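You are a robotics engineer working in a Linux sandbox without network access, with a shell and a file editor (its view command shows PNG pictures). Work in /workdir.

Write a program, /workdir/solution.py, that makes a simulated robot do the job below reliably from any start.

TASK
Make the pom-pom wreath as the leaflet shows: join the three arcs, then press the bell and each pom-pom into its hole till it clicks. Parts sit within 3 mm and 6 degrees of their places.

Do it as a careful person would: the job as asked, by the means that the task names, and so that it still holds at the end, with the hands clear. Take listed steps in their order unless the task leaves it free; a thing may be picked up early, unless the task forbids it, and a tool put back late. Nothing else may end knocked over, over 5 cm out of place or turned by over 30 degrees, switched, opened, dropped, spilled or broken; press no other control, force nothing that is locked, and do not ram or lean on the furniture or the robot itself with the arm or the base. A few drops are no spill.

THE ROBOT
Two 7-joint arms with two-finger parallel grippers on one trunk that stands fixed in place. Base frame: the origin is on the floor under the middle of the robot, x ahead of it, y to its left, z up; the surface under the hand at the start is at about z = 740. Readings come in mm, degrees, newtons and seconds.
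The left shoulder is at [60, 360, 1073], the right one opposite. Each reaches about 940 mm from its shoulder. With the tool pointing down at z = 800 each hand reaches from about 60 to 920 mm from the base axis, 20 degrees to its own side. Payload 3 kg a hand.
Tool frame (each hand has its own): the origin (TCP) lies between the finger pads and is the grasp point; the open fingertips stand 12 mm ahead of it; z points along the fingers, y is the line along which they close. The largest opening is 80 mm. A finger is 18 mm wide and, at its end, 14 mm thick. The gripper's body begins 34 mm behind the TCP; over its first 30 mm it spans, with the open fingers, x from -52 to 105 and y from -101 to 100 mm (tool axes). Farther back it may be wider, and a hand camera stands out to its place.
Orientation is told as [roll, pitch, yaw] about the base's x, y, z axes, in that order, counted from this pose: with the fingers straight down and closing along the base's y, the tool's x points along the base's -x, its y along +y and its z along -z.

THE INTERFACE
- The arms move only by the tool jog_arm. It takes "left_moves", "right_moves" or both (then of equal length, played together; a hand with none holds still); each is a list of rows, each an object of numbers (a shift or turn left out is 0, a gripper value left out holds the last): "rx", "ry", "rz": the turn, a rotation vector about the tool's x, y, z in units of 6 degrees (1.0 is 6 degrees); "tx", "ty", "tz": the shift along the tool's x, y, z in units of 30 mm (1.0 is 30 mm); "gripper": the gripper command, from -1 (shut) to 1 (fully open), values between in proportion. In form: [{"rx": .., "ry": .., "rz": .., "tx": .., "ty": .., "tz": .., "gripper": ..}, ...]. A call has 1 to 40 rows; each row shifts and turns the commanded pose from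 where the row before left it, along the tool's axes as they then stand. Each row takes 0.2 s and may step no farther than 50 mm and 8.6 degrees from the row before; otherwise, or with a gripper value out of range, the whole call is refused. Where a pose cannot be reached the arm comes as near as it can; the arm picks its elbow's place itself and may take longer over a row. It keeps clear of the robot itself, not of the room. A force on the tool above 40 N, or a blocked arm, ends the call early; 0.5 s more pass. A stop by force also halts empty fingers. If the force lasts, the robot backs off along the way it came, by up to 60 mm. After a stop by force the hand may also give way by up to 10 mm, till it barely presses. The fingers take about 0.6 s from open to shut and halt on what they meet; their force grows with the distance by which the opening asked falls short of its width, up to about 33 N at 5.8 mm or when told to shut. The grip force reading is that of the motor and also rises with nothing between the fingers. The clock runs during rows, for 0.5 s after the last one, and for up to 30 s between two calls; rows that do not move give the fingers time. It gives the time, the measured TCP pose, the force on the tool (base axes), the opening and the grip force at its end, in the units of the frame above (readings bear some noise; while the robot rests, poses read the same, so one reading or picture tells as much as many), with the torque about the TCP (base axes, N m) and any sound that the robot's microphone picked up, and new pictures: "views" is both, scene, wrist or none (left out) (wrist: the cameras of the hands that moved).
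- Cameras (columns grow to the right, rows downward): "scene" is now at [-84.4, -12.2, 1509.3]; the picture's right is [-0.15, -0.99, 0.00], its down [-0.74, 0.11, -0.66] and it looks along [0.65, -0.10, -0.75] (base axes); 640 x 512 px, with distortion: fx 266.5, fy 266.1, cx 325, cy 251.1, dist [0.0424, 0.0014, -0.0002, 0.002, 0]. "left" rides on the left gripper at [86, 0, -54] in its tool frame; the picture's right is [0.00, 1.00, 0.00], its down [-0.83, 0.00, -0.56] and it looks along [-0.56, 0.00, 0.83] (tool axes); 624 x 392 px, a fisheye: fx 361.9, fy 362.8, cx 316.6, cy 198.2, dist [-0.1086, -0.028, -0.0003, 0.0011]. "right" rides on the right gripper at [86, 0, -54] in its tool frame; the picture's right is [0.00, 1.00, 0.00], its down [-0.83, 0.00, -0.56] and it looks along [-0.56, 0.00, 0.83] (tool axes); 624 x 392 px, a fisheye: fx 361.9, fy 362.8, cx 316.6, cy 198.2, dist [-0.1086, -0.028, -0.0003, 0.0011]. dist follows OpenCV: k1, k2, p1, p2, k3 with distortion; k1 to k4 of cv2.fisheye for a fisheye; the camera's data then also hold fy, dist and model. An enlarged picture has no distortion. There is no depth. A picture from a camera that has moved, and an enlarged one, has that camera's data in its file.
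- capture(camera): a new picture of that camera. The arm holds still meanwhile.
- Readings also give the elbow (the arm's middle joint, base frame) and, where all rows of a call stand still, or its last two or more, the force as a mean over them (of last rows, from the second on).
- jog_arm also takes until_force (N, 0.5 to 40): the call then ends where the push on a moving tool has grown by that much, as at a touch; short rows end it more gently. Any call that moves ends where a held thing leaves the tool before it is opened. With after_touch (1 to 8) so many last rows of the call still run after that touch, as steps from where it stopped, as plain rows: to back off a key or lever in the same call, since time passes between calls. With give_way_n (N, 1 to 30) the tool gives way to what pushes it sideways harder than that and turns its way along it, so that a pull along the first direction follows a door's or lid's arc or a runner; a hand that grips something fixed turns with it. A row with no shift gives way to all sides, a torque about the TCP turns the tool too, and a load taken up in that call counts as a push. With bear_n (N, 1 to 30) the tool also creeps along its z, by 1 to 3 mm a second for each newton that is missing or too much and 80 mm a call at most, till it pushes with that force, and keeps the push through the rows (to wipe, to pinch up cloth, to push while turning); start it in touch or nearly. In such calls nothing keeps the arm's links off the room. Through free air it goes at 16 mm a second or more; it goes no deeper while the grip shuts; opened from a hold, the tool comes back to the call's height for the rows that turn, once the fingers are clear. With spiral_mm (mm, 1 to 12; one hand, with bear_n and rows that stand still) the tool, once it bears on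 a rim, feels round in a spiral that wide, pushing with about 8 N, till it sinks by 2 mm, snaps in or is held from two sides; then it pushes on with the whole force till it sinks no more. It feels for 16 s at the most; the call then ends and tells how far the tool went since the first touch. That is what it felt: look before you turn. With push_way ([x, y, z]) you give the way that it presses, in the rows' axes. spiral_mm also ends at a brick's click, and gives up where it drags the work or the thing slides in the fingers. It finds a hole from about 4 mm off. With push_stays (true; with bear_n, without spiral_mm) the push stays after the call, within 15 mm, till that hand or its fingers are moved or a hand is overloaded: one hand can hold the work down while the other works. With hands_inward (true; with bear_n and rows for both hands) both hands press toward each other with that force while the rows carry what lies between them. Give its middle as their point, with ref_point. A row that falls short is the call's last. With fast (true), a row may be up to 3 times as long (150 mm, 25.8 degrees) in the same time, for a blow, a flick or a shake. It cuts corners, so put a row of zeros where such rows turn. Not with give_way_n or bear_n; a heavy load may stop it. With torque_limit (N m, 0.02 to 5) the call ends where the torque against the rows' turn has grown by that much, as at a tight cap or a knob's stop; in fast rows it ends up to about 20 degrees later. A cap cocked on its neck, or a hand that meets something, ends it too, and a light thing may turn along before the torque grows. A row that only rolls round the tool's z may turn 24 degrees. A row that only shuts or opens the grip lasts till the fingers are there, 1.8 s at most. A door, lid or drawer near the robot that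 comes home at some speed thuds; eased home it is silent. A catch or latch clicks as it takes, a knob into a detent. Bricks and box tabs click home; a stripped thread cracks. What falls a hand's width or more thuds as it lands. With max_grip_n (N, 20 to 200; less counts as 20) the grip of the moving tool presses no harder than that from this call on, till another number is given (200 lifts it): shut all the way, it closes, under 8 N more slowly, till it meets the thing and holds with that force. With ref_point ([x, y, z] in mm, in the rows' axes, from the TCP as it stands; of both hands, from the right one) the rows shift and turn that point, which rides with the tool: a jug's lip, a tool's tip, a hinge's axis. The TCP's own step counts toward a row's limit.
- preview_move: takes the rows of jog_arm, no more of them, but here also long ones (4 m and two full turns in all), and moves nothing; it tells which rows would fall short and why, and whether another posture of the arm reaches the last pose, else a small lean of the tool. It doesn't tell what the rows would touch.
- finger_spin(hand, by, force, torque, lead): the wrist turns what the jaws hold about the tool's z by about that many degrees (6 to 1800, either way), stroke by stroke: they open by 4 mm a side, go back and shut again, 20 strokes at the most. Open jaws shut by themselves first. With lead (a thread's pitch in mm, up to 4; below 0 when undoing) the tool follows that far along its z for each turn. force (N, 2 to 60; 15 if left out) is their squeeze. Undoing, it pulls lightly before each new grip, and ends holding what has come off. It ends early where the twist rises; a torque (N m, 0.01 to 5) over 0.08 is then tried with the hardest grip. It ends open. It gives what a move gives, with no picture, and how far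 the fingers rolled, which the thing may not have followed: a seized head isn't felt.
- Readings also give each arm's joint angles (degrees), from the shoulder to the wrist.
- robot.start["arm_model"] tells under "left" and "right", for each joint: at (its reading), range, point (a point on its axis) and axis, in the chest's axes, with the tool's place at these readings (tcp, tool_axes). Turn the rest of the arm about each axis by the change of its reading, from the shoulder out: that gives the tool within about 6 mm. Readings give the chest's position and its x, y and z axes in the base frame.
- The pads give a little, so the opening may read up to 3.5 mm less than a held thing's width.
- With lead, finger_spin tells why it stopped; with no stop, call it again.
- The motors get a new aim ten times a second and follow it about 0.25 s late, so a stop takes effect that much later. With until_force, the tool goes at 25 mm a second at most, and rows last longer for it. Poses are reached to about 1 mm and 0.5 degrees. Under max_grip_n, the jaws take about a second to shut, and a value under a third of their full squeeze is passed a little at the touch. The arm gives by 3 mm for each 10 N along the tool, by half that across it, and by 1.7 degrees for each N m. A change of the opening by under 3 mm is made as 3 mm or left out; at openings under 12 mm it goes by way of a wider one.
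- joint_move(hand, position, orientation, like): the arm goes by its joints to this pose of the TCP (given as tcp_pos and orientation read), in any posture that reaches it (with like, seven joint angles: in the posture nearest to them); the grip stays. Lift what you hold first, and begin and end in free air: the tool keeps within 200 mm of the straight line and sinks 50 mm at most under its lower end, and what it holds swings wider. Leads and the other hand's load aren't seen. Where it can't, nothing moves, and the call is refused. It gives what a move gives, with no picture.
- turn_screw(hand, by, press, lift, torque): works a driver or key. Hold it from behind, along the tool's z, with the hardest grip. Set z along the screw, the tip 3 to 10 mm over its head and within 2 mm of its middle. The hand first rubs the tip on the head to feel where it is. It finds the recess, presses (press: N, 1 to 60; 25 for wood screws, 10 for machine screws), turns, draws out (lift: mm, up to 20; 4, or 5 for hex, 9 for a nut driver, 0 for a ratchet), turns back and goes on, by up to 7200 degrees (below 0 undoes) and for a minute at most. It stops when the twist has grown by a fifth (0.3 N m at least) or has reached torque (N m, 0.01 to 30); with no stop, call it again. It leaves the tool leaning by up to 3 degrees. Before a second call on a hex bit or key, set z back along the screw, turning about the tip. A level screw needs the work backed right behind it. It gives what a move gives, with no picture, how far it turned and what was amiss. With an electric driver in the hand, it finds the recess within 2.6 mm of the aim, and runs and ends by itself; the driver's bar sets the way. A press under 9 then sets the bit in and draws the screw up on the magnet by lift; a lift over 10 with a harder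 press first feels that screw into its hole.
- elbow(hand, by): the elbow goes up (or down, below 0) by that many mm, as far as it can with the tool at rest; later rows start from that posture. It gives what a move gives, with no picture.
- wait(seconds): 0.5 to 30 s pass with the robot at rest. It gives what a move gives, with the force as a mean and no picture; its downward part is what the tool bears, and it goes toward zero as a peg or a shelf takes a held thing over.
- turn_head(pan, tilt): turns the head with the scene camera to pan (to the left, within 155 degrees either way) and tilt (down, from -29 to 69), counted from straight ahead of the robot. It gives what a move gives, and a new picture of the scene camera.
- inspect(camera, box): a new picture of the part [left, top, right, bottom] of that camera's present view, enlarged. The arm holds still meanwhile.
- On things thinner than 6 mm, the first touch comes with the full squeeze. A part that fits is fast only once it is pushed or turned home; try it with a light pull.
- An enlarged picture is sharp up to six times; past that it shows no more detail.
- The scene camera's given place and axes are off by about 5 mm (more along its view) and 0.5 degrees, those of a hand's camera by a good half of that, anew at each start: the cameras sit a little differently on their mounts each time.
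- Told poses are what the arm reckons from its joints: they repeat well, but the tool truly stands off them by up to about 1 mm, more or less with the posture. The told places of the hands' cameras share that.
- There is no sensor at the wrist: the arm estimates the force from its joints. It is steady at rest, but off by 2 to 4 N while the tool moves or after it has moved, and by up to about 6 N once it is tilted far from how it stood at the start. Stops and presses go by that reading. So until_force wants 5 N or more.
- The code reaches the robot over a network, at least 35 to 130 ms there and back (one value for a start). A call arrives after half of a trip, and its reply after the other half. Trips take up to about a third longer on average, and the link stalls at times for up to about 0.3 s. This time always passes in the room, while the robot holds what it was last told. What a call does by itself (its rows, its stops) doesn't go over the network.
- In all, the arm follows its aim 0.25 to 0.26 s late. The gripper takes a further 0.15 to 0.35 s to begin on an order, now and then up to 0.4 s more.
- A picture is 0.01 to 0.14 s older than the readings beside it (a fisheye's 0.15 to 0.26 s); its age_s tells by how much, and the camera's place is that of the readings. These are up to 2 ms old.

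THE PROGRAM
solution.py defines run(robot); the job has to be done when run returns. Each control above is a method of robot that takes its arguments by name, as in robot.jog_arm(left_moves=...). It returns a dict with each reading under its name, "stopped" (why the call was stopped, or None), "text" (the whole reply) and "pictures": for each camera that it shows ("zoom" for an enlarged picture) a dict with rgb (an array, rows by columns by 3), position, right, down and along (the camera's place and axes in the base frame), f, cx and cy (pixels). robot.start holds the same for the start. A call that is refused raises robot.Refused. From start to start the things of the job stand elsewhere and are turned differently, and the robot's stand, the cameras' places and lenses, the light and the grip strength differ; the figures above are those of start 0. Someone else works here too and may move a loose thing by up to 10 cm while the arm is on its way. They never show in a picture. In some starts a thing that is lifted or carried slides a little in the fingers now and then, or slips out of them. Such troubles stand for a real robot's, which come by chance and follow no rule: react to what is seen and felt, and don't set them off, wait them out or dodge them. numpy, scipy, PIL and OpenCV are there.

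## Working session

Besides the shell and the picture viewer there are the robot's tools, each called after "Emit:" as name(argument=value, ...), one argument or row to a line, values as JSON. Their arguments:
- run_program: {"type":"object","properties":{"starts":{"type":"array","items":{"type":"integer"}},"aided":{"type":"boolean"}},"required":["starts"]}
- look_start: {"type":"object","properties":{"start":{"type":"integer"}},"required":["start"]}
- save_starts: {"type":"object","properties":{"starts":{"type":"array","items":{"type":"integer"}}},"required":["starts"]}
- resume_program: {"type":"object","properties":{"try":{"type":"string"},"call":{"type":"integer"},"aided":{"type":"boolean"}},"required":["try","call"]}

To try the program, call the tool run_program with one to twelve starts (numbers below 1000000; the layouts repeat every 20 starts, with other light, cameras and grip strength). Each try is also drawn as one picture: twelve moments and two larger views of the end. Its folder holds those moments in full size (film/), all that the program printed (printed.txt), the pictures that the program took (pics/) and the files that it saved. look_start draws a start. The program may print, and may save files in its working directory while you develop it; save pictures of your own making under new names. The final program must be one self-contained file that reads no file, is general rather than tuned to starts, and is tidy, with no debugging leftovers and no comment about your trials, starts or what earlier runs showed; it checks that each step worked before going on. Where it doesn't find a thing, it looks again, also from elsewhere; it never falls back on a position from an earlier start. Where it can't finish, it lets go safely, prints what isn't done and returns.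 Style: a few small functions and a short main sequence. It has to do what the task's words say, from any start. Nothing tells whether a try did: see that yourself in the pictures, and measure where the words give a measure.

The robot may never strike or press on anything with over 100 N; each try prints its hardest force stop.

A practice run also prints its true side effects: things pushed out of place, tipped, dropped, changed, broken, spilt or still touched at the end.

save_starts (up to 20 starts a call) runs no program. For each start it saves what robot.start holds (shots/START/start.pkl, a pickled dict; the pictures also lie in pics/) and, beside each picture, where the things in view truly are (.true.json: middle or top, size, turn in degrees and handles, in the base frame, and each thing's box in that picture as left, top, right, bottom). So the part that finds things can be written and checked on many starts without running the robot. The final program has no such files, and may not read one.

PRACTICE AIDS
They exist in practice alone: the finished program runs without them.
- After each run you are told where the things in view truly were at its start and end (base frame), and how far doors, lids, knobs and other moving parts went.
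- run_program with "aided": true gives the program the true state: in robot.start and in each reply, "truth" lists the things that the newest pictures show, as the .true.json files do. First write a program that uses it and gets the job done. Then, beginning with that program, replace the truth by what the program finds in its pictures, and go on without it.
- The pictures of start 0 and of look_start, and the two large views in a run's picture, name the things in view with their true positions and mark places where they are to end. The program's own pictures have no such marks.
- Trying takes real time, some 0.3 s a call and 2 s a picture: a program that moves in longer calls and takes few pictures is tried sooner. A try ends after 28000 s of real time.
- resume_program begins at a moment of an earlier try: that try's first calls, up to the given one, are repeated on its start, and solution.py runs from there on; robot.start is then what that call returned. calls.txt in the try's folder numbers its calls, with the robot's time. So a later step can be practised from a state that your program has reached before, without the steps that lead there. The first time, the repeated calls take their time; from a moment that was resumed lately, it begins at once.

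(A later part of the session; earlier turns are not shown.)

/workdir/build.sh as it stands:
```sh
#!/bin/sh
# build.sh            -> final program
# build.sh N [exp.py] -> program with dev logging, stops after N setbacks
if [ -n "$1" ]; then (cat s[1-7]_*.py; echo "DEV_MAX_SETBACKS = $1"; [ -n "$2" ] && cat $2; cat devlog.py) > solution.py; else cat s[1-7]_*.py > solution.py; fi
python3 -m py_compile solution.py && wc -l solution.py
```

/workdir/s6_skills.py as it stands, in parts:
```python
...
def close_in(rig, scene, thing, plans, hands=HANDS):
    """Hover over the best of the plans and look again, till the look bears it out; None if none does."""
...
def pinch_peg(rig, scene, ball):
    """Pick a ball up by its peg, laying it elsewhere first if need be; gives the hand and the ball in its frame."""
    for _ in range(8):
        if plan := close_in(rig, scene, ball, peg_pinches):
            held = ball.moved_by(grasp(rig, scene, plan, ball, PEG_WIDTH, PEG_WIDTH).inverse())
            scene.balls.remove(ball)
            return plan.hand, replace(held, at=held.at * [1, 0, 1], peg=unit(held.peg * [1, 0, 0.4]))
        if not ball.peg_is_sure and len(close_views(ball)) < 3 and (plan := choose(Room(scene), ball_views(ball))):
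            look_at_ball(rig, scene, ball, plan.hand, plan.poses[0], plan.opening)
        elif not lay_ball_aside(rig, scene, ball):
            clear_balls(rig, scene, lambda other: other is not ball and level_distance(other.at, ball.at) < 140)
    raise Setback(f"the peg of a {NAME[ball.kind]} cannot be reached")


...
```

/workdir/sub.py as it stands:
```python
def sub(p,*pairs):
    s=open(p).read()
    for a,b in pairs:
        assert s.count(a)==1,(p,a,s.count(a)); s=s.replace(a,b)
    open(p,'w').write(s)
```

```bash
cd /workdir && python3 - <<'E'
from sub import sub
sub('s6_skills.py',("    for _ in range(8):\n        if plan := close_in(rig, scene, ball, peg_pinches)","    for _ in range(12):\n        if plan := close_in(rig, scene, ball, peg_pinches)"))
E
./build.sh && python3 - <<'E'
import ast,collections
src=open('/workdir/solution.py').read(); t=ast.parse(src)
used=collections.Counter()
for n in ast.walk(t):
    if isinstance(n,ast.Name) and isinstance(n.ctx,ast.Load): used[n.id]+=1
    if isinstance(n,ast.Attribute): used[n.attr]+=1
for n in ast.walk(t):
    if isinstance(n,(ast.Import,ast.ImportFrom)):
        for a in n.names:
            if not used[(a.asname or a.name).split('.')[0]]: print('unused import',a.name)
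    if isinstance(n,(ast.FunctionDef,ast.ClassDef)) and not used[n.name] and not n.name.startswith('__'): print('unused def',n.name)
    if isinstance(n,ast.FunctionDef):
        loads={m.id for m in ast.walk(n) if isinstance(m,ast.Name) and isinstance(m.ctx,ast.Load)}
        for a in n.args.args:
            if a.arg not in loads and a.arg!='self': print('unused arg',n.name,a.arg)
        for m in ast.walk(n):
            if isinstance(m,ast.Name) and isinstance(m.ctx,ast.Store) and m.id not in loads and m.id!='_': print('unused local',n.name,m.id)
for n in t.body:
    if isinstance(n,ast.Assign):
        for m in ast.walk(n.targets[0]):
            if isinstance(m,ast.Name) and not used[m.id]: print('unused const',m.id)
print(sorted(((n.end_lineno-n.lineno+1,n.name) for n in ast.walk(t) if isinstance(n,ast.FunctionDef)),reverse=True)[:8])
E
grep -n 'print\|open(\|import' solution.py | grep -v footprint; awk 'length>120' solution.py
```

```text
1615 solution.py
unused def run
[(33, 'join_arc'), (33, 'calibrate'), (23, 'fit_frame'), (22, 'peg_evidence'), (21, 'dark_spots'), (20, 'fit_shapes'), (17, 'seat_ball'), (17, 'lay_hanger')]
7:from contextlib import suppress
8:from dataclasses import dataclass, field, replace
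9:from functools import cache, partial
10:from itertools import islice, product
12:import cv2
13:import numpy as np
14:from scipy import ndimage
15:from scipy.cluster.hierarchy import fclusterdata
16:from scipy.optimize import least_squares
17:from scipy.spatial.transform import Rotation
575:    """What is neither bare table nor of the kit; a leaflet may show by its print alone."""
1598:    print("Not done: " + "; ".join(undone) + "." if undone else "The wreath is made.")
1609:            print(f"Setback: {setback}.")
```

Emit:
run_program(
  starts=[84,85,86,87,88,89,90,91,92,93,94,95],
)

```text
start 84: the program ran to its end; ended at 859 s after 469 calls; force stops 0; side effects: none; picture: runs/033_start84/film.png
truly, at the start (base frame, mm): hanger arc middle [656.0, -89.0, 746.0], turned -55.0 degrees; wreath arc middle [510.0, -8.0, 746.0], turned 22.0 degrees; wreath arc middle [668.0, -281.0, 746.0], turned 176.0 degrees; big white pom-pom middle [450.0, -35.0, 772.0], turned 115.0 degrees; wreath bell middle [594.0, -315.0, 758.0], turned -40.0 degrees; big white pom-pom middle [538.0, -44.0, 760.0], turned 17.0 degrees; big green pom-pom middle [489.0, -533.0, 760.0], turned 153.0 degrees; big white pom-pom middle [724.0, -509.0, 760.0], turned 77.0 degrees; big red pom-pom middle [573.0, 289.0, 757.0], turned 74.0 degrees; big white pom-pom middle [588.0, 23.0, 772.0], turned -79.0 degrees; big green pom-pom middle [599.0, 316.0, 760.0], turned 69.0 degrees; big white pom-pom middle [655.0, -531.0, 760.0], turned 8.0 degrees; big red pom-pom middle [766.0, -411.0, 760.0], turned -96.0 degrees; big white pom-pom middle [463.0, -396.0, 760.0], turned 179.0 degrees; big green pom-pom middle [673.0, -160.0, 772.0], turned -149.0 degrees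; pom-pom block middle [595.0, -420.0, 751.0], turned -90.0 degrees
truly, at the end (base frame, mm): hanger arc middle [340.0, -10.0, 746.0], turned 62.0 degrees; wreath arc middle [412.0, -117.0, 746.0], turned -178.0 degrees; wreath arc middle [468.0, -11.0, 746.0], turned -58.0 degrees; big white pom-pom middle [470.0, 16.0, 769.0], turned -58.0 degrees; wreath bell middle [346.0, 13.0, 766.0], turned -94.0 degrees; big white pom-pom middle [349.0, -112.0, 768.0], turned -28.0 degrees; big green pom-pom middle [430.0, 38.0, 768.0], turned -12.0 degrees; big white pom-pom middle [495.0, -68.0, 768.0], turned -102.0 degrees; big red pom-pom middle [389.0, -133.0, 768.0], turned -177.0 degrees; big white pom-pom middle [435.0, -132.0, 768.0], turned 16.0 degrees; big green pom-pom middle [325.0, -72.0, 768.0], turned 88.0 degrees; big white pom-pom middle [384.0, 37.0, 768.0], turned -156.0 degrees; big red pom-pom middle [494.0, -23.0, 769.0], turned -61.0 degrees; big white pom-pom middle [324.0, -27.0, 768.0], turned -103.0 degrees; big green pom-pom middle [473.0, -108.0, 768.0], turned -132.0 degrees; tall fir tree middle [490.0, 520.0, 798.0], turned -90.0 degrees
The wreath is made.

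start 85: the program ran to its end; ended at 1060 s after 537 calls; force stops 0; side effects: none; picture: runs/033_start85/film.png
truly, at the start (base frame, mm): hanger arc middle [666.0, -112.0, 746.0], turned -74.0 degrees; wreath arc middle [553.0, 12.0, 746.0], turned 3.0 degrees; wreath arc middle [570.0, -285.0, 746.0], turned -173.0 degrees; big white pom-pom middle [761.0, 78.0, 757.0], turned 123.0 degrees; wreath bell middle [702.0, -427.0, 760.0], turned -22.0 degrees; big white pom-pom middle [551.0, -76.0, 757.0], turned 44.0 degrees; big green pom-pom middle [740.0, -480.0, 760.0], turned -11.0 degrees; big white pom-pom middle [446.0, -365.0, 760.0], turned -142.0 degrees; big red pom-pom middle [541.0, 260.0, 760.0], turned 157.0 degrees; big white pom-pom middle [666.0, 257.0, 760.0], turned 28.0 degrees; big green pom-pom middle [469.0, 66.0, 760.0], turned -168.0 degrees; big white pom-pom middle [631.0, -569.0, 757.0], turned 37.0 degrees; big red pom-pom middle [544.0, -551.0, 760.0], turned -144.0 degrees; big white pom-pom middle [744.0, -323.0, 760.0], turned -42.0 degrees; big green pom-pom middle [750.0, 31.0, 760.0], turned -141.0 degrees; pom-pom block middle [579.0, 156.0, 751.0], turned -89.0 degrees
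truly, at the end (base frame, mm): hanger arc middle [349.0, -60.0, 746.0], turned 60.0 degrees; wreath arc middle [476.0, -65.0, 746.0], turned -60.0 degrees; wreath arc middle [416.0, -169.0, 746.0], turned 180.0 degrees; big white pom-pom middle [479.0, -38.0, 768.0], turned -91.0 degrees; wreath bell middle [355.0, -37.0, 765.0], turned -61.0 degrees; big white pom-pom middle [332.0, -77.0, 768.0], turned -52.0 degrees; big green pom-pom middle [478.0, -163.0, 768.0], turned -154.0 degrees; big white pom-pom middle [438.0, -185.0, 768.0], turned -122.0 degrees; big red pom-pom middle [393.0, -185.0, 768.0], turned 164.0 degrees; big white pom-pom middle [353.0, -162.0, 768.0], turned 134.0 degrees; big green pom-pom middle [332.0, -122.0, 768.0], turned -76.0 degrees; big white pom-pom middle [394.0, -15.0, 768.0], turned 7.0 degrees; big red pom-pom middle [501.0, -77.0, 768.0], turned -72.0 degrees; big white pom-pom middle [501.0, -123.0, 768.0], turned -120.0 degrees; big green pom-pom middle [439.0, -15.0, 768.0], turned -152.0 degrees; tall fir tree middle [490.0, 520.0, 798.0], turned -90.0 degrees
Setback: the arm was stopped: stopped in row 8 (right hand): the held thing left the tool; the commanded pose is now the measured one.
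Setback: the arm was stopped: stopped in row 5 (right hand): the held thing left the tool; the commanded pose is now the measured one.
The wreath is made.

start 86: the program ran to its end; ended at 974 s after 525 calls; force stops 0; side effects: none; picture: runs/033_start86/film.png
truly, at the start (base frame, mm): hanger arc middle [637.0, -77.0, 746.0], turned -164.0 degrees; wreath arc middle [622.0, 76.0, 746.0], turned 0.0 degrees; wreath arc middle [584.0, -226.0, 746.0], turned -178.0 degrees; big white pom-pom middle [442.0, 277.0, 760.0], turned 136.0 degrees; wreath bell middle [663.0, -292.0, 754.0], turned 44.0 degrees; big white pom-pom middle [746.0, 115.0, 760.0], turned -77.0 degrees; big green pom-pom middle [460.0, -241.0, 760.0], turned -134.0 degrees; big white pom-pom middle [467.0, -361.0, 760.0], turned 176.0 degrees; big red pom-pom middle [523.0, 318.0, 760.0], turned -171.0 degrees; big white pom-pom middle [759.0, 240.0, 760.0], turned 144.0 degrees; big green pom-pom middle [680.0, 53.0, 772.0], turned 109.0 degrees; big white pom-pom middle [657.0, -484.0, 760.0], turned -173.0 degrees; big red pom-pom middle [738.0, -271.0, 760.0], turned 107.0 degrees; big white pom-pom middle [734.0, -459.0, 760.0], turned 156.0 degrees; big green pom-pom middle [469.0, -101.0, 760.0], turned 27.0 degrees; pom-pom block middle [595.0, 210.0, 751.0], turned -90.0 degrees
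truly, at the end (base frame, mm): hanger arc middle [485.0, -8.0, 746.0], turned -64.0 degrees; wreath arc middle [356.0, -3.0, 746.0], turned 55.0 degrees; wreath arc middle [408.0, -111.0, 746.0], turned 175.0 degrees; big white pom-pom middle [481.0, 15.0, 768.0], turned 130.0 degrees; wreath bell middle [500.0, -26.0, 766.0], turned -102.0 degrees; big white pom-pom middle [497.0, -71.0, 768.0], turned 64.0 degrees; big green pom-pom middle [443.0, 41.0, 768.0], turned -25.0 degrees; big white pom-pom middle [398.0, 45.0, 768.0], turned 172.0 degrees; big red pom-pom middle [356.0, 25.0, 768.0], turned 41.0 degrees; big white pom-pom middle [346.0, -99.0, 768.0], turned 129.0 degrees; big green pom-pom middle [327.0, -58.0, 769.0], turned 117.0 degrees; big white pom-pom middle [429.0, -129.0, 768.0], turned 174.0 degrees; big red pom-pom middle [384.0, -125.0, 768.0], turned -8.0 degrees; big white pom-pom middle [330.0, -12.0, 768.0], turned -112.0 degrees; big green pom-pom middle [471.0, -109.0, 768.0], turned -152.0 degrees; tall fir tree middle [490.0, 570.0, 798.0], turned -90.0 degrees
Setback: the arm was stopped: stopped in row 8 (right hand): the force on the tool changed by as much as was asked; the commanded pose now lies on the row's line, as far along as the tool got.
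Setback: the arm was stopped: stopped in row 5 (right hand): the held thing left the tool; the commanded pose is now the measured one.
The wreath is made.

start 87: the program ran to its end; ended at 896 s after 480 calls; force stops 0; side effects: none; picture: runs/033_start87/film.png
truly, at the start (base frame, mm): hanger arc middle [692.0, 148.0, 746.0], turned -74.0 degrees; wreath arc middle [511.0, 142.0, 746.0], turned 74.0 degrees; wreath arc middle [583.0, -27.0, 746.0], turned -179.0 degrees; big white pom-pom middle [645.0, 337.0, 760.0], turned 44.0 degrees; wreath bell middle [741.0, -239.0, 758.0], turned 141.0 degrees; big white pom-pom middle [739.0, 173.0, 757.0], turned 29.0 degrees; big green pom-pom middle [566.0, -278.0, 760.0], turned 61.0 degrees; big white pom-pom middle [605.0, -78.0, 764.0], turned -88.0 degrees; big red pom-pom middle [590.0, 507.0, 760.0], turned -30.0 degrees; big white pom-pom middle [694.0, 258.0, 760.0], turned 154.0 degrees; big green pom-pom middle [619.0, 193.0, 763.0], turned -23.0 degrees; big white pom-pom middle [444.0, -196.0, 760.0], turned -4.0 degrees; big red pom-pom middle [485.0, -283.0, 760.0], turned 161.0 degrees; big white pom-pom middle [744.0, -81.0, 760.0], turned 94.0 degrees; big green pom-pom middle [457.0, 467.0, 760.0], turned -6.0 degrees; turned post middle [583.0, -377.0, 825.0], turned -90.0 degrees
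truly, at the end (base frame, mm): hanger arc middle [346.0, 61.0, 746.0], turned 60.0 degrees; wreath arc middle [474.0, 58.0, 746.0], turned -59.0 degrees; wreath arc middle [415.0, -47.0, 746.0], turned -180.0 degrees; big white pom-pom middle [500.0, 1.0, 768.0], turned 89.0 degrees; wreath bell middle [351.0, 84.0, 766.0], turned -136.0 degrees; big white pom-pom middle [476.0, 86.0, 768.0], turned 86.0 degrees; big green pom-pom middle [437.0, 108.0, 768.0], turned -1.0 degrees; big white pom-pom middle [352.0, -40.0, 768.0], turned -34.0 degrees; big red pom-pom middle [499.0, 46.0, 768.0], turned 108.0 degrees; big white pom-pom middle [437.0, -63.0, 768.0], turned 17.0 degrees; big green pom-pom middle [329.0, -1.0, 768.0], turned -29.0 degrees; big white pom-pom middle [329.0, 44.0, 768.0], turned -105.0 degrees; big red pom-pom middle [392.0, -63.0, 768.0], turned -15.0 degrees; big white pom-pom middle [390.0, 107.0, 768.0], turned -166.0 degrees; big green pom-pom middle [477.0, -39.0, 768.0], turned 44.0 degrees; turned post middle [583.0, -377.0, 825.0], turned -90.0 degrees
The wreath is made.

start 88: the program ran to its end; ended at 1224 s after 622 calls; force stops 0; side effects: none; picture: runs/033_start88/film.png
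truly, at the start (base frame, mm): hanger arc middle [677.0, 132.0, 746.0], turned -74.0 degrees; wreath arc middle [404.0, 168.0, 746.0], turned -145.0 degrees; wreath arc middle [574.0, -37.0, 746.0], turned 5.0 degrees; big white pom-pom middle [613.0, 277.0, 760.0], turned -179.0 degrees; wreath bell middle [473.0, -256.0, 758.0], turned -162.0 degrees; big white pom-pom middle [464.0, 406.0, 760.0], turned -126.0 degrees; big green pom-pom middle [658.0, -265.0, 760.0], turned 165.0 degrees; big white pom-pom middle [458.0, -39.0, 760.0], turned 179.0 degrees; big red pom-pom middle [756.0, 443.0, 760.0], turned -94.0 degrees; big white pom-pom middle [526.0, 210.0, 763.0], turned -26.0 degrees; big green pom-pom middle [711.0, 80.0, 772.0], turned -123.0 degrees; big white pom-pom middle [725.0, -271.0, 760.0], turned 34.0 degrees; big red pom-pom middle [612.0, -77.0, 757.0], turned 124.0 degrees; big white pom-pom middle [539.0, -34.0, 772.0], turned 83.0 degrees; big green pom-pom middle [534.0, 514.0, 760.0], turned 139.0 degrees; turned post middle [583.0, -377.0, 825.0], turned -90.0 degrees
truly, at the end (base frame, mm): hanger arc middle [418.0, 6.0, 746.0], turned 178.0 degrees; wreath arc middle [482.0, 117.0, 746.0], turned -62.0 degrees; wreath arc middle [362.0, 121.0, 746.0], turned 58.0 degrees; big white pom-pom middle [505.0, 58.0, 768.0], turned 73.0 degrees; wreath bell middle [396.0, 0.0, 766.0], turned -78.0 degrees; big white pom-pom middle [337.0, 110.0, 768.0], turned 74.0 degrees; big green pom-pom middle [336.0, 64.0, 768.0], turned -64.0 degrees; big white pom-pom middle [402.0, 170.0, 768.0], turned 6.0 degrees; big red pom-pom middle [361.0, 149.0, 768.0], turned 44.0 degrees; big white pom-pom middle [440.0, -2.0, 768.0], turned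 25.0 degrees; big green pom-pom middle [447.0, 168.0, 768.0], turned 147.0 degrees; big white pom-pom middle [485.0, 144.0, 768.0], turned -46.0 degrees; big red pom-pom middle [507.0, 104.0, 768.0], turned 148.0 degrees; big white pom-pom middle [357.0, 24.0, 768.0], turned 90.0 degrees; big green pom-pom middle [481.0, 20.0, 768.0], turned 43.0 degrees; turned post middle [583.0, -377.0, 825.0], turned -90.0 degrees
Setback: it is not clear which arc has the loop.
Setback: the white pom-pom is not where it was seen.
Setback: the arm was stopped: stopped in row 5 (left hand): the held thing left the tool; the commanded pose is now the measured one.
Setback: the peg does not show.
The wreath is made.

start 89: the program ran to its end; ended at 1154 s after 583 calls; force stops 0; side effects: none; picture: runs/033_start89/film.png
truly, at the start (base frame, mm): hanger arc middle [631.0, -33.0, 746.0], turned -2.0 degrees; wreath arc middle [490.0, 115.0, 746.0], turned 7.0 degrees; wreath arc middle [548.0, -180.0, 746.0], turned -176.0 degrees; big white pom-pom middle [488.0, 171.0, 759.0], turned -152.0 degrees; wreath bell middle [653.0, -224.0, 754.0], turned -64.0 degrees; big white pom-pom middle [421.0, 159.0, 760.0], turned 176.0 degrees; big green pom-pom middle [550.0, -237.0, 757.0], turned 111.0 degrees; big white pom-pom middle [480.0, -432.0, 760.0], turned 21.0 degrees; big red pom-pom middle [579.0, -61.0, 772.0], turned 54.0 degrees; big white pom-pom middle [614.0, 166.0, 762.0], turned -75.0 degrees; big green pom-pom middle [697.0, 76.0, 758.0], turned 19.0 degrees; big white pom-pom middle [596.0, -451.0, 760.0], turned -93.0 degrees; big red pom-pom middle [439.0, -353.0, 760.0], turned 42.0 degrees; big white pom-pom middle [727.0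, -313.0, 760.0], turned 99.0 degrees; big green pom-pom middle [688.0, 108.0, 760.0], turned -37.0 degrees; pom-pom block middle [558.0, 248.0, 751.0], turned -97.0 degrees
truly, at the end (base frame, mm): hanger arc middle [482.0, -61.0, 746.0], turned -121.0 degrees; wreath arc middle [416.0, 48.0, 746.0], turned -1.0 degrees; wreath arc middle [354.0, -55.0, 746.0], turned 119.0 degrees; big white pom-pom middle [394.0, 64.0, 768.0], turned -50.0 degrees; wreath bell middle [476.0, -85.0, 766.0], turned 74.0 degrees; big white pom-pom middle [500.0, -45.0, 768.0], turned -100.0 degrees; big green pom-pom middle [501.0, 0.0, 768.0], turned -60.0 degrees; big white pom-pom middle [479.0, 40.0, 768.0], turned -33.0 degrees; big red pom-pom middle [440.0, 64.0, 768.0], turned -11.0 degrees; big white pom-pom middle [330.0, 3.0, 768.0], turned 63.0 degrees; big green pom-pom middle [391.0, -106.0, 768.0], turned -2.0 degrees; big white pom-pom middle [436.0, -106.0, 768.0], turned 0.0 degrees; big red pom-pom middle [330.0, -42.0, 768.0], turned -91.0 degrees; big white pom-pom middle [352.0, -82.0, 768.0], turned -61.0 degrees; big green pom-pom middle [354.0, 42.0, 768.0], turned 58.0 degrees; turned post middle [583.0, -527.0, 825.0], turned -90.0 degrees
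Setback: the arm was stopped: stopped in row 8 (left hand): the force on the tool changed by as much as was asked; the commanded pose now lies on the row's line, as far along as the tool got.
Setback: the arm was stopped: stopped in row 4 (right hand): the held thing left the tool; the commanded pose is now the measured one.
The wreath is made.

start 90: the program ran to its end; ended at 822 s after 466 calls; force stops 0; side effects: none; picture: runs/033_start90/film.png
truly, at the start (base frame, mm): hanger arc middle [786.0, -3.0, 746.0], turned -82.0 degrees; wreath arc middle [608.0, 87.0, 746.0], turned -7.0 degrees; wreath arc middle [684.0, -177.0, 746.0], turned -178.0 degrees; big white pom-pom middle [821.0, 51.0, 760.0], turned 160.0 degrees; wreath bell middle [649.0, -402.0, 758.0], turned -166.0 degrees; big white pom-pom middle [647.0, 355.0, 760.0], turned -152.0 degrees; big green pom-pom middle [848.0, -300.0, 760.0], turned 105.0 degrees; big white pom-pom middle [747.0, -405.0, 760.0], turned -177.0 degrees; big red pom-pom middle [853.0, 165.0, 760.0], turned 90.0 degrees; big white pom-pom middle [493.0, 165.0, 760.0], turned 42.0 degrees; big green pom-pom middle [632.0, 113.0, 772.0], turned 113.0 degrees; big white pom-pom middle [693.0, -209.0, 772.0], turned 156.0 degrees; big red pom-pom middle [824.0, -242.0, 760.0], turned -171.0 degrees; big white pom-pom middle [542.0, -235.0, 760.0], turned 95.0 degrees; big green pom-pom middle [683.0, -141.0, 757.0], turned 61.0 degrees; pom-pom block middle [695.0, 260.0, 751.0], turned -90.0 degrees
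truly, at the end (base frame, mm): hanger arc middle [545.0, -84.0, 746.0], turned -122.0 degrees; wreath arc middle [480.0, 27.0, 746.0], turned -2.0 degrees; wreath arc middle [417.0, -75.0, 746.0], turned 118.0 degrees; big white pom-pom middle [394.0, -17.0, 768.0], turned -104.0 degrees; wreath bell middle [539.0, -107.0, 765.0], turned -139.0 degrees; big white pom-pom middle [499.0, -128.0, 768.0], turned -1.0 degrees; big green pom-pom middle [452.0, -126.0, 768.0], turned -35.0 degrees; big white pom-pom middle [414.0, -103.0, 768.0], turned -48.0 degrees; big red pom-pom middle [392.0, -62.0, 768.0], turned 100.0 degrees; big white pom-pom middle [562.0, -68.0, 768.0], turned 73.0 degrees; big green pom-pom middle [564.0, -22.0, 768.0], turned 116.0 degrees; big white pom-pom middle [458.0, 43.0, 768.0], turned -159.0 degrees; big red pom-pom middle [504.0, 42.0, 769.0], turned -22.0 degrees; big white pom-pom middle [543.0, 18.0, 768.0], turned -48.0 degrees; big green pom-pom middle [418.0, 22.0, 768.0], turned -32.0 degrees; little fir figure middle [625.0, -527.0, 788.0], turned -90.0 degrees
The wreath is made.

start 91: the program ran to its end; ended at 942 s after 512 calls; force stops 0; side effects: none; picture: runs/033_start91/film.png
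truly, at the start (base frame, mm): hanger arc middle [681.0, -71.0, 746.0], turned 177.0 degrees; wreath arc middle [701.0, 71.0, 746.0], turned 2.0 degrees; wreath arc middle [691.0, -227.0, 746.0], turned 179.0 degrees; big white pom-pom middle [751.0, 342.0, 760.0], turned 87.0 degrees; wreath bell middle [818.0, -381.0, 758.0], turned -135.0 degrees; big white pom-pom middle [851.0, 215.0, 760.0], turned -9.0 degrees; big green pom-pom middle [816.0, -247.0, 765.0], turned -13.0 degrees; big white pom-pom middle [564.0, -382.0, 760.0], turned -17.0 degrees; big red pom-pom middle [765.0, 136.0, 760.0], turned 38.0 degrees; big white pom-pom middle [615.0, 101.0, 759.0], turned -102.0 degrees; big green pom-pom middle [563.0, 113.0, 757.0], turned -161.0 degrees; big white pom-pom middle [680.0, -471.0, 760.0], turned -121.0 degrees; big red pom-pom middle [604.0, -492.0, 760.0], turned -155.0 degrees; big white pom-pom middle [620.0, -284.0, 759.0], turned -135.0 degrees; big green pom-pom middle [722.0, 6.0, 757.0], turned -144.0 degrees; pom-pom block middle [729.0, 215.0, 751.0], turned -90.0 degrees
truly, at the end (base frame, mm): hanger arc middle [542.0, -1.0, 746.0], turned -59.0 degrees; wreath arc middle [414.0, -8.0, 746.0], turned 61.0 degrees; wreath arc middle [477.0, -111.0, 746.0], turned -179.0 degrees; big white pom-pom middle [390.0, -21.0, 768.0], turned 49.0 degrees; wreath bell middle [560.0, -17.0, 766.0], turned -31.0 degrees; big white pom-pom middle [561.0, -63.0, 768.0], turned 93.0 degrees; big green pom-pom middle [538.0, -104.0, 768.0], turned 81.0 degrees; big white pom-pom middle [414.0, -106.0, 768.0], turned -48.0 degrees; big red pom-pom middle [454.0, -128.0, 768.0], turned 151.0 degrees; big white pom-pom middle [536.0, 22.0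, 768.0], turned -86.0 degrees; big green pom-pom middle [496.0, 43.0, 768.0], turned -28.0 degrees; big white pom-pom middle [500.0, -127.0, 768.0], turned -178.0 degrees; big red pom-pom middle [412.0, 19.0, 768.0], turned -145.0 degrees; big white pom-pom middle [451.0, 43.0, 768.0], turned -89.0 degrees; big green pom-pom middle [390.0, -66.0, 768.0], turned -17.0 degrees; mitten arm middle [485.0, 570.0, 784.0], turned -90.0 degrees
The wreath is made.

start 92: the program ran to its end; ended at 1058 s after 545 calls; force stops 0; side effects: none; picture: runs/033_start92/film.png
truly, at the start (base frame, mm): hanger arc middle [776.0, 40.0, 746.0], turned -75.0 degrees; wreath arc middle [604.0, 122.0, 746.0], turned -7.0 degrees; wreath arc middle [684.0, -126.0, 746.0], turned -178.0 degrees; big white pom-pom middle [669.0, 126.0, 772.0], turned -104.0 degrees; wreath bell middle [844.0, -241.0, 758.0], turned 78.0 degrees; big white pom-pom middle [586.0, 160.0, 772.0], turned 32.0 degrees; big green pom-pom middle [676.0, -386.0, 760.0], turned -56.0 degrees; big white pom-pom middle [785.0, -176.0, 760.0], turned 140.0 degrees; big red pom-pom middle [825.0, 291.0, 760.0], turned 53.0 degrees; big white pom-pom middle [678.0, 5.0, 760.0], turned 126.0 degrees; big green pom-pom middle [834.0, 396.0, 760.0], turned -74.0 degrees; big white pom-pom middle [830.0, -357.0, 760.0], turned -30.0 degrees; big red pom-pom middle [692.0, -191.0, 759.0], turned -88.0 degrees; big white pom-pom middle [542.0, -220.0, 760.0], turned -86.0 degrees; big green pom-pom middle [807.0, 178.0, 760.0], turned 75.0 degrees; pom-pom block middle [695.0, -270.0, 751.0], turned -90.0 degrees
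truly, at the end (base frame, mm): hanger arc middle [539.0, -1.0, 746.0], turned -60.0 degrees; wreath arc middle [471.0, -109.0, 746.0], turned 179.0 degrees; wreath arc middle [411.0, -5.0, 746.0], turned 60.0 degrees; big white pom-pom middle [533.0, 22.0, 769.0], turned 119.0 degrees; wreath bell middle [556.0, -18.0, 766.0], turned -30.0 degrees; big white pom-pom middle [386.0, -17.0, 768.0], turned -104.0 degrees; big green pom-pom middle [494.0, 45.0, 768.0], turned -31.0 degrees; big white pom-pom middle [556.0, -64.0, 768.0], turned -106.0 degrees; big red pom-pom middle [448.0, -124.0, 768.0], turned 175.0 degrees; big white pom-pom middle [493.0, -125.0, 768.0], turned 17.0 degrees; big green pom-pom middle [533.0, -102.0, 768.0], turned 35.0 degrees; big white pom-pom middle [409.0, -101.0, 768.0], turned -152.0 degrees; big red pom-pom middle [409.0, 23.0, 768.0], turned -84.0 degrees; big white pom-pom middle [448.0, 45.0, 768.0], turned -152.0 degrees; big green pom-pom middle [386.0, -61.0, 768.0], turned 129.0 degrees; little fir figure middle [625.0, -477.0, 788.0], turned -90.0 degrees
Setback: the arc has slid in the fingers.
Setback: the bell is not where it was seen.
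Setback: the peg of a bell cannot be reached.
The wreath is made.

start 93: the program ran to its end; ended at 904 s after 479 calls; force stops 0; side effects: none; picture: runs/033_start93/film.png
truly, at the start (base frame, mm): hanger arc middle [783.0, -5.0, 746.0], turned 92.0 degrees; wreath arc middle [538.0, -1.0, 746.0], turned 101.0 degrees; wreath arc middle [663.0, -228.0, 746.0], turned -167.0 degrees; big white pom-pom middle [843.0, 296.0, 760.0], turned 51.0 degrees; wreath bell middle [731.0, -478.0, 758.0], turned 33.0 degrees; big white pom-pom middle [742.0, -104.0, 760.0], turned -161.0 degrees; big green pom-pom middle [654.0, -258.0, 772.0], turned 148.0 degrees; big white pom-pom middle [796.0, -263.0, 757.0], turned -102.0 degrees; big red pom-pom middle [575.0, 48.0, 763.0], turned -48.0 degrees; big white pom-pom middle [654.0, 327.0, 760.0], turned -162.0 degrees; big green pom-pom middle [688.0, 41.0, 760.0], turned 41.0 degrees; big white pom-pom middle [810.0, -400.0, 760.0], turned 37.0 degrees; big red pom-pom middle [817.0, -336.0, 760.0], turned 1.0 degrees; big white pom-pom middle [536.0, -435.0, 760.0], turned 121.0 degrees; big green pom-pom middle [551.0, 118.0, 760.0], turned 90.0 degrees; pom-pom block middle [695.0, 210.0, 751.0], turned -90.0 degrees
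truly, at the end (base frame, mm): hanger arc middle [406.0, -83.0, 746.0], turned 118.0 degrees; wreath arc middle [534.0, -81.0, 746.0], turned -122.0 degrees; wreath arc middle [477.0, 24.0, 746.0], turned -1.0 degrees; big white pom-pom middle [454.0, 40.0, 768.0], turned 10.0 degrees; wreath bell middle [389.0, -65.0, 766.0], turned 150.0 degrees; big white pom-pom middle [559.0, -70.0, 768.0], turned -106.0 degrees; big green pom-pom middle [415.0, 19.0, 768.0], turned -152.0 degrees; big white pom-pom middle [391.0, -20.0, 768.0], turned 118.0 degrees; big red pom-pom middle [535.0, -109.0, 768.0], turned 174.0 degrees; big white pom-pom middle [495.0, -130.0, 768.0], turned 14.0 degrees; big green pom-pom middle [560.0, -25.0, 768.0], turned 104.0 degrees; big white pom-pom middle [539.0, 15.0, 768.0], turned -60.0 degrees; big red pom-pom middle [500.0, 39.0, 768.0], turned -21.0 degrees; big white pom-pom middle [410.0, -106.0, 768.0], turned -47.0 degrees; big green pom-pom middle [449.0, -129.0, 768.0], turned 150.0 degrees; mitten arm middle [485.0, 570.0, 784.0], turned -90.0 degrees
The wreath is made.

start 94: the program ran to its end; ended at 963 s after 513 calls; force stops 0; side effects: none; picture: runs/033_start94/film.png
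truly, at the start (base frame, mm): hanger arc middle [776.0, -9.0, 746.0], turned -75.0 degrees; wreath arc middle [673.0, 125.0, 746.0], turned 0.0 degrees; wreath arc middle [684.0, -176.0, 746.0], turned -178.0 degrees; big white pom-pom middle [672.0, 44.0, 757.0], turned 42.0 degrees; wreath bell middle [597.0, -228.0, 755.0], turned -159.0 degrees; big white pom-pom middle [639.0, -2.0, 760.0], turned -87.0 degrees; big green pom-pom middle [535.0, -193.0, 760.0], turned -104.0 degrees; big white pom-pom middle [595.0, -423.0, 760.0], turned -47.0 degrees; big red pom-pom middle [511.0, 325.0, 760.0], turned -141.0 degrees; big white pom-pom middle [621.0, 108.0, 772.0], turned -148.0 degrees; big green pom-pom middle [776.0, 369.0, 760.0], turned 69.0 degrees; big white pom-pom middle [835.0, -362.0, 760.0], turned -142.0 degrees; big red pom-pom middle [861.0, -252.0, 757.0], turned -74.0 degrees; big white pom-pom middle [685.0, -230.0, 762.0], turned -86.0 degrees; big green pom-pom middle [776.0, 24.0, 772.0], turned -39.0 degrees; pom-pom block middle [695.0, -320.0, 751.0], turned -90.0 degrees
truly, at the end (base frame, mm): hanger arc middle [544.0, 35.0, 746.0], turned -60.0 degrees; wreath arc middle [416.0, 30.0, 746.0], turned 60.0 degrees; wreath arc middle [476.0, -74.0, 746.0], turned 180.0 degrees; big white pom-pom middle [391.0, 18.0, 768.0], turned 79.0 degrees; wreath bell middle [562.0, 18.0, 766.0], turned -120.0 degrees; big white pom-pom middle [414.0, -67.0, 768.0], turned -46.0 degrees; big green pom-pom middle [499.0, 80.0, 768.0], turned 180.0 degrees; big white pom-pom middle [561.0, -27.0, 768.0], turned -118.0 degrees; big red pom-pom middle [414.0, 58.0, 768.0], turned 61.0 degrees; big white pom-pom middle [539.0, 58.0, 768.0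], turned 131.0 degrees; big green pom-pom middle [538.0, -67.0, 768.0], turned 45.0 degrees; big white pom-pom middle [498.0, -90.0, 768.0], turned -167.0 degrees; big red pom-pom middle [453.0, -90.0, 768.0], turned -121.0 degrees; big white pom-pom middle [453.0, 80.0, 768.0], turned -154.0 degrees; big green pom-pom middle [391.0, -28.0, 768.0], turned 129.0 degrees; little fir figure middle [625.0, -527.0, 788.0], turned -90.0 degrees
Setback: the fingers shut to 0 mm, not to 6.
The wreath is made.

start 95: the program ran to its end; ended at 1049 s after 544 calls; force stops 0; side effects: none; picture: runs/033_start95/film.png
truly, at the start (base frame, mm): hanger arc middle [688.0, -100.0, 746.0], turned -78.0 degrees; wreath arc middle [514.0, 10.0, 746.0], turned 22.0 degrees; wreath arc middle [593.0, -289.0, 746.0], turned -173.0 degrees; big white pom-pom middle [558.0, 48.0, 772.0], turned 155.0 degrees; wreath bell middle [652.0, -545.0, 758.0], turned -149.0 degrees; big white pom-pom middle [437.0, -107.0, 760.0], turned 92.0 degrees; big green pom-pom middle [432.0, -310.0, 760.0], turned 115.0 degrees; big white pom-pom middle [714.0, -533.0, 760.0], turned -7.0 degrees; big red pom-pom middle [580.0, -27.0, 757.0], turned -166.0 degrees; big white pom-pom middle [347.0, -16.0, 757.0], turned -8.0 degrees; big green pom-pom middle [772.0, -34.0, 763.0], turned -57.0 degrees; big white pom-pom middle [736.0, -363.0, 760.0], turned -71.0 degrees; big red pom-pom middle [644.0, -311.0, 772.0], turned 171.0 degrees; big white pom-pom middle [456.0, -499.0, 760.0], turned 93.0 degrees; big green pom-pom middle [730.0, 22.0, 760.0], turned -133.0 degrees; pom-pom block middle [595.0, -420.0, 751.0], turned -90.0 degrees
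truly, at the end (base frame, mm): hanger arc middle [417.0, -142.0, 746.0], turned -178.0 degrees; wreath arc middle [473.0, -26.0, 746.0], turned -58.0 degrees; wreath arc middle [353.0, -30.0, 746.0], turned 62.0 degrees; big white pom-pom middle [500.0, -84.0, 768.0], turned 91.0 degrees; wreath bell middle [394.0, -149.0, 766.0], turned -14.0 degrees; big white pom-pom middle [439.0, -148.0, 768.0], turned -154.0 degrees; big green pom-pom middle [478.0, -124.0, 768.0], turned -151.0 degrees; big white pom-pom middle [388.0, 22.0, 768.0], turned -172.0 degrees; big red pom-pom middle [498.0, -37.0, 768.0], turned -121.0 degrees; big white pom-pom middle [354.0, -128.0, 768.0], turned 74.0 degrees; big green pom-pom middle [330.0, -88.0, 768.0], turned 154.0 degrees; big white pom-pom middle [328.0, -43.0, 768.0], turned -89.0 degrees; big red pom-pom middle [350.0, -3.0, 768.0], turned -149.0 degrees; big white pom-pom middle [475.0, 1.0, 768.0], turned -56.0 degrees; big green pom-pom middle [435.0, 23.0, 768.0], turned -13.0 degrees; tall fir tree middle [490.0, 520.0, 798.0], turned -90.0 degrees
Setback: the arm was stopped: stopped in row 3 (left hand): the held thing left the tool; the commanded pose is now the measured one.
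The wreath is made.
```

```bash
cd /workdir && cp solution.py final_033.py && cat > t42.py <<'E'
import numpy as np
from scipy.optimize import least_squares
# order: hanger, arc, arc (x,y,turn); then w b w g w r w g w r w g (x,y)
D={
84:"340 -10 62 412 -117 -178 468 -11 -58 470 16 346 13 349 -112 430 38 495 -68 389 -133 435 -132 325 -72 384 37 494 -23 324 -27 473 -108",
85:"349 -60 60 476 -65 -60 416 -169 180 479 -38 355 -37 332 -77 478 -163 438 -185 393 -185 353 -162 332 -122 394 -15 501 -77 501 -123 439 -15",
86:"485 -8 -64 356 -3 55 408 -111 175 481 15 500 -26 497 -71 443 41 398 45 356 25 346 -99 327 -58 429 -129 384 -125 330 -12 471 -109",
87:"346 61 60 474 58 -59 415 -47 -180 500 1 351 84 476 86 437 108 352 -40 499 46 437 -63 329 -1 329 44 392 -63 390 107 477 -39",
88:"418 6 178 482 117 -62 362 121 58 505 58 396 0 337 110 336 64 402 170 361 149 440 -2 447 168 485 144 507 104 357 24 481 20",
89:"482 -61 -121 416 48 -1 354 -55 119 394 64 476 -85 500 -45 501 0 479 40 440 64 330 3 391 -106 436 -106 330 -42 352 -82 354 42",
90:"545 -84 -122 480 27 -2 417 -75 118 394 -17 539 -107 499 -128 452 -126 414 -103 392 -62 562 -68 564 -22 458 43 504 42 543 18 418 22",
91:"542 -1 -59 414 -8 61 477 -111 -179 390 -21 560 -17 561 -63 538 -104 414 -106 454 -128 536 22 496 43 500 -127 412 19 451 43 390 -66",
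92:"539 -1 -60 471 -109 179 411 -5 60 533 22 556 -18 386 -17 494 45 556 -64 448 -124 493 -125 533 -102 409 -101 409 23 448 45 386 -61",
93:"406 -83 118 534 -81 -122 477 24 -1 454 40 389 -65 559 -70 415 19 391 -20 535 -109 495 -130 560 -25 539 15 500 39 410 -106 449 -129",
94:"544 35 -60 416 30 60 476 -74 180 391 18 562 18 414 -67 499 80 561 -27 414 58 539 58 538 -67 498 -90 453 -90 453 80 391 -28",
95:"417 -142 -178 473 -26 -58 353 -30 62 500 -84 394 -149 439 -148 478 -124 388 22 498 -37 354 -128 330 -88 328 -43 350 -3 475 1 435 23"}
h=lambda a:np.array([np.cos(np.radians(a)),np.sin(np.radians(a))])
for s,t in D.items():
    v=np.array(t.split(),float); A=v[:9].reshape(3,3); B=v[9:].reshape(12,2)
    a=A[0,2]+90; c=A[0,:2]-79.25*h(a)
    arcs=[(np.linalg.norm(x[:2]-c-69.75*h(a+120*round((x[2]-A[0,2])/120))),abs((x[2]-A[0,2]+60)%120-60)) for x in A[1:]]
    H=np.array([c+88*h(a-15+30*k) for k in range(12)]); d=np.linalg.norm(B[:,None]-H,axis=2); pat=['?']*12
    for kind,k in zip('wbwgwrwgwrwg',d.argmin(1)): pat[k]=kind
    print(s,''.join(pat),'balls max off %.1f'%d.min(1).max(),'arcs max off %.1f mm %.0f deg'%tuple(np.max(arcs,0)))
E
python3 t42.py; python3 -c "
import cv2; im=cv2.imread('runs/033_start88/film.png'); print(im.shape)"
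```

```text
84 bwgwrwgwrwgw balls max off 1.5 arcs max off 1.4 mm 0 deg
85 bwgwrwgwrwgw balls max off 2.4 arcs max off 2.1 mm 0 deg
86 bwgwrwgwrwgw balls max off 2.2 arcs max off 1.6 mm 1 deg
87 bwgwrwgwrwgw balls max off 2.5 arcs max off 2.0 mm 1 deg
88 bwgwrwgwrwgw balls max off 1.7 arcs max off 1.2 mm 0 deg
89 bwgwrwgwrwgw balls max off 1.9 arcs max off 1.7 mm 0 deg
90 bwgwrwgwrwgw balls max off 1.4 arcs max off 0.8 mm 0 deg
91 bwgwrwgwrwgw balls max off 1.8 arcs max off 1.8 mm 0 deg
92 bwgwrwgwrwgw balls max off 2.5 arcs max off 1.5 mm 1 deg
93 bwgwrwgwrwgw balls max off 2.2 arcs max off 2.1 mm 1 deg
94 bwgwrwgwrwgw balls max off 1.6 arcs max off 1.1 mm 0 deg
95 bwgwrwgwrwgw balls max off 1.4 arcs max off 0.4 mm 0 deg
(1000, 1280, 3)
```

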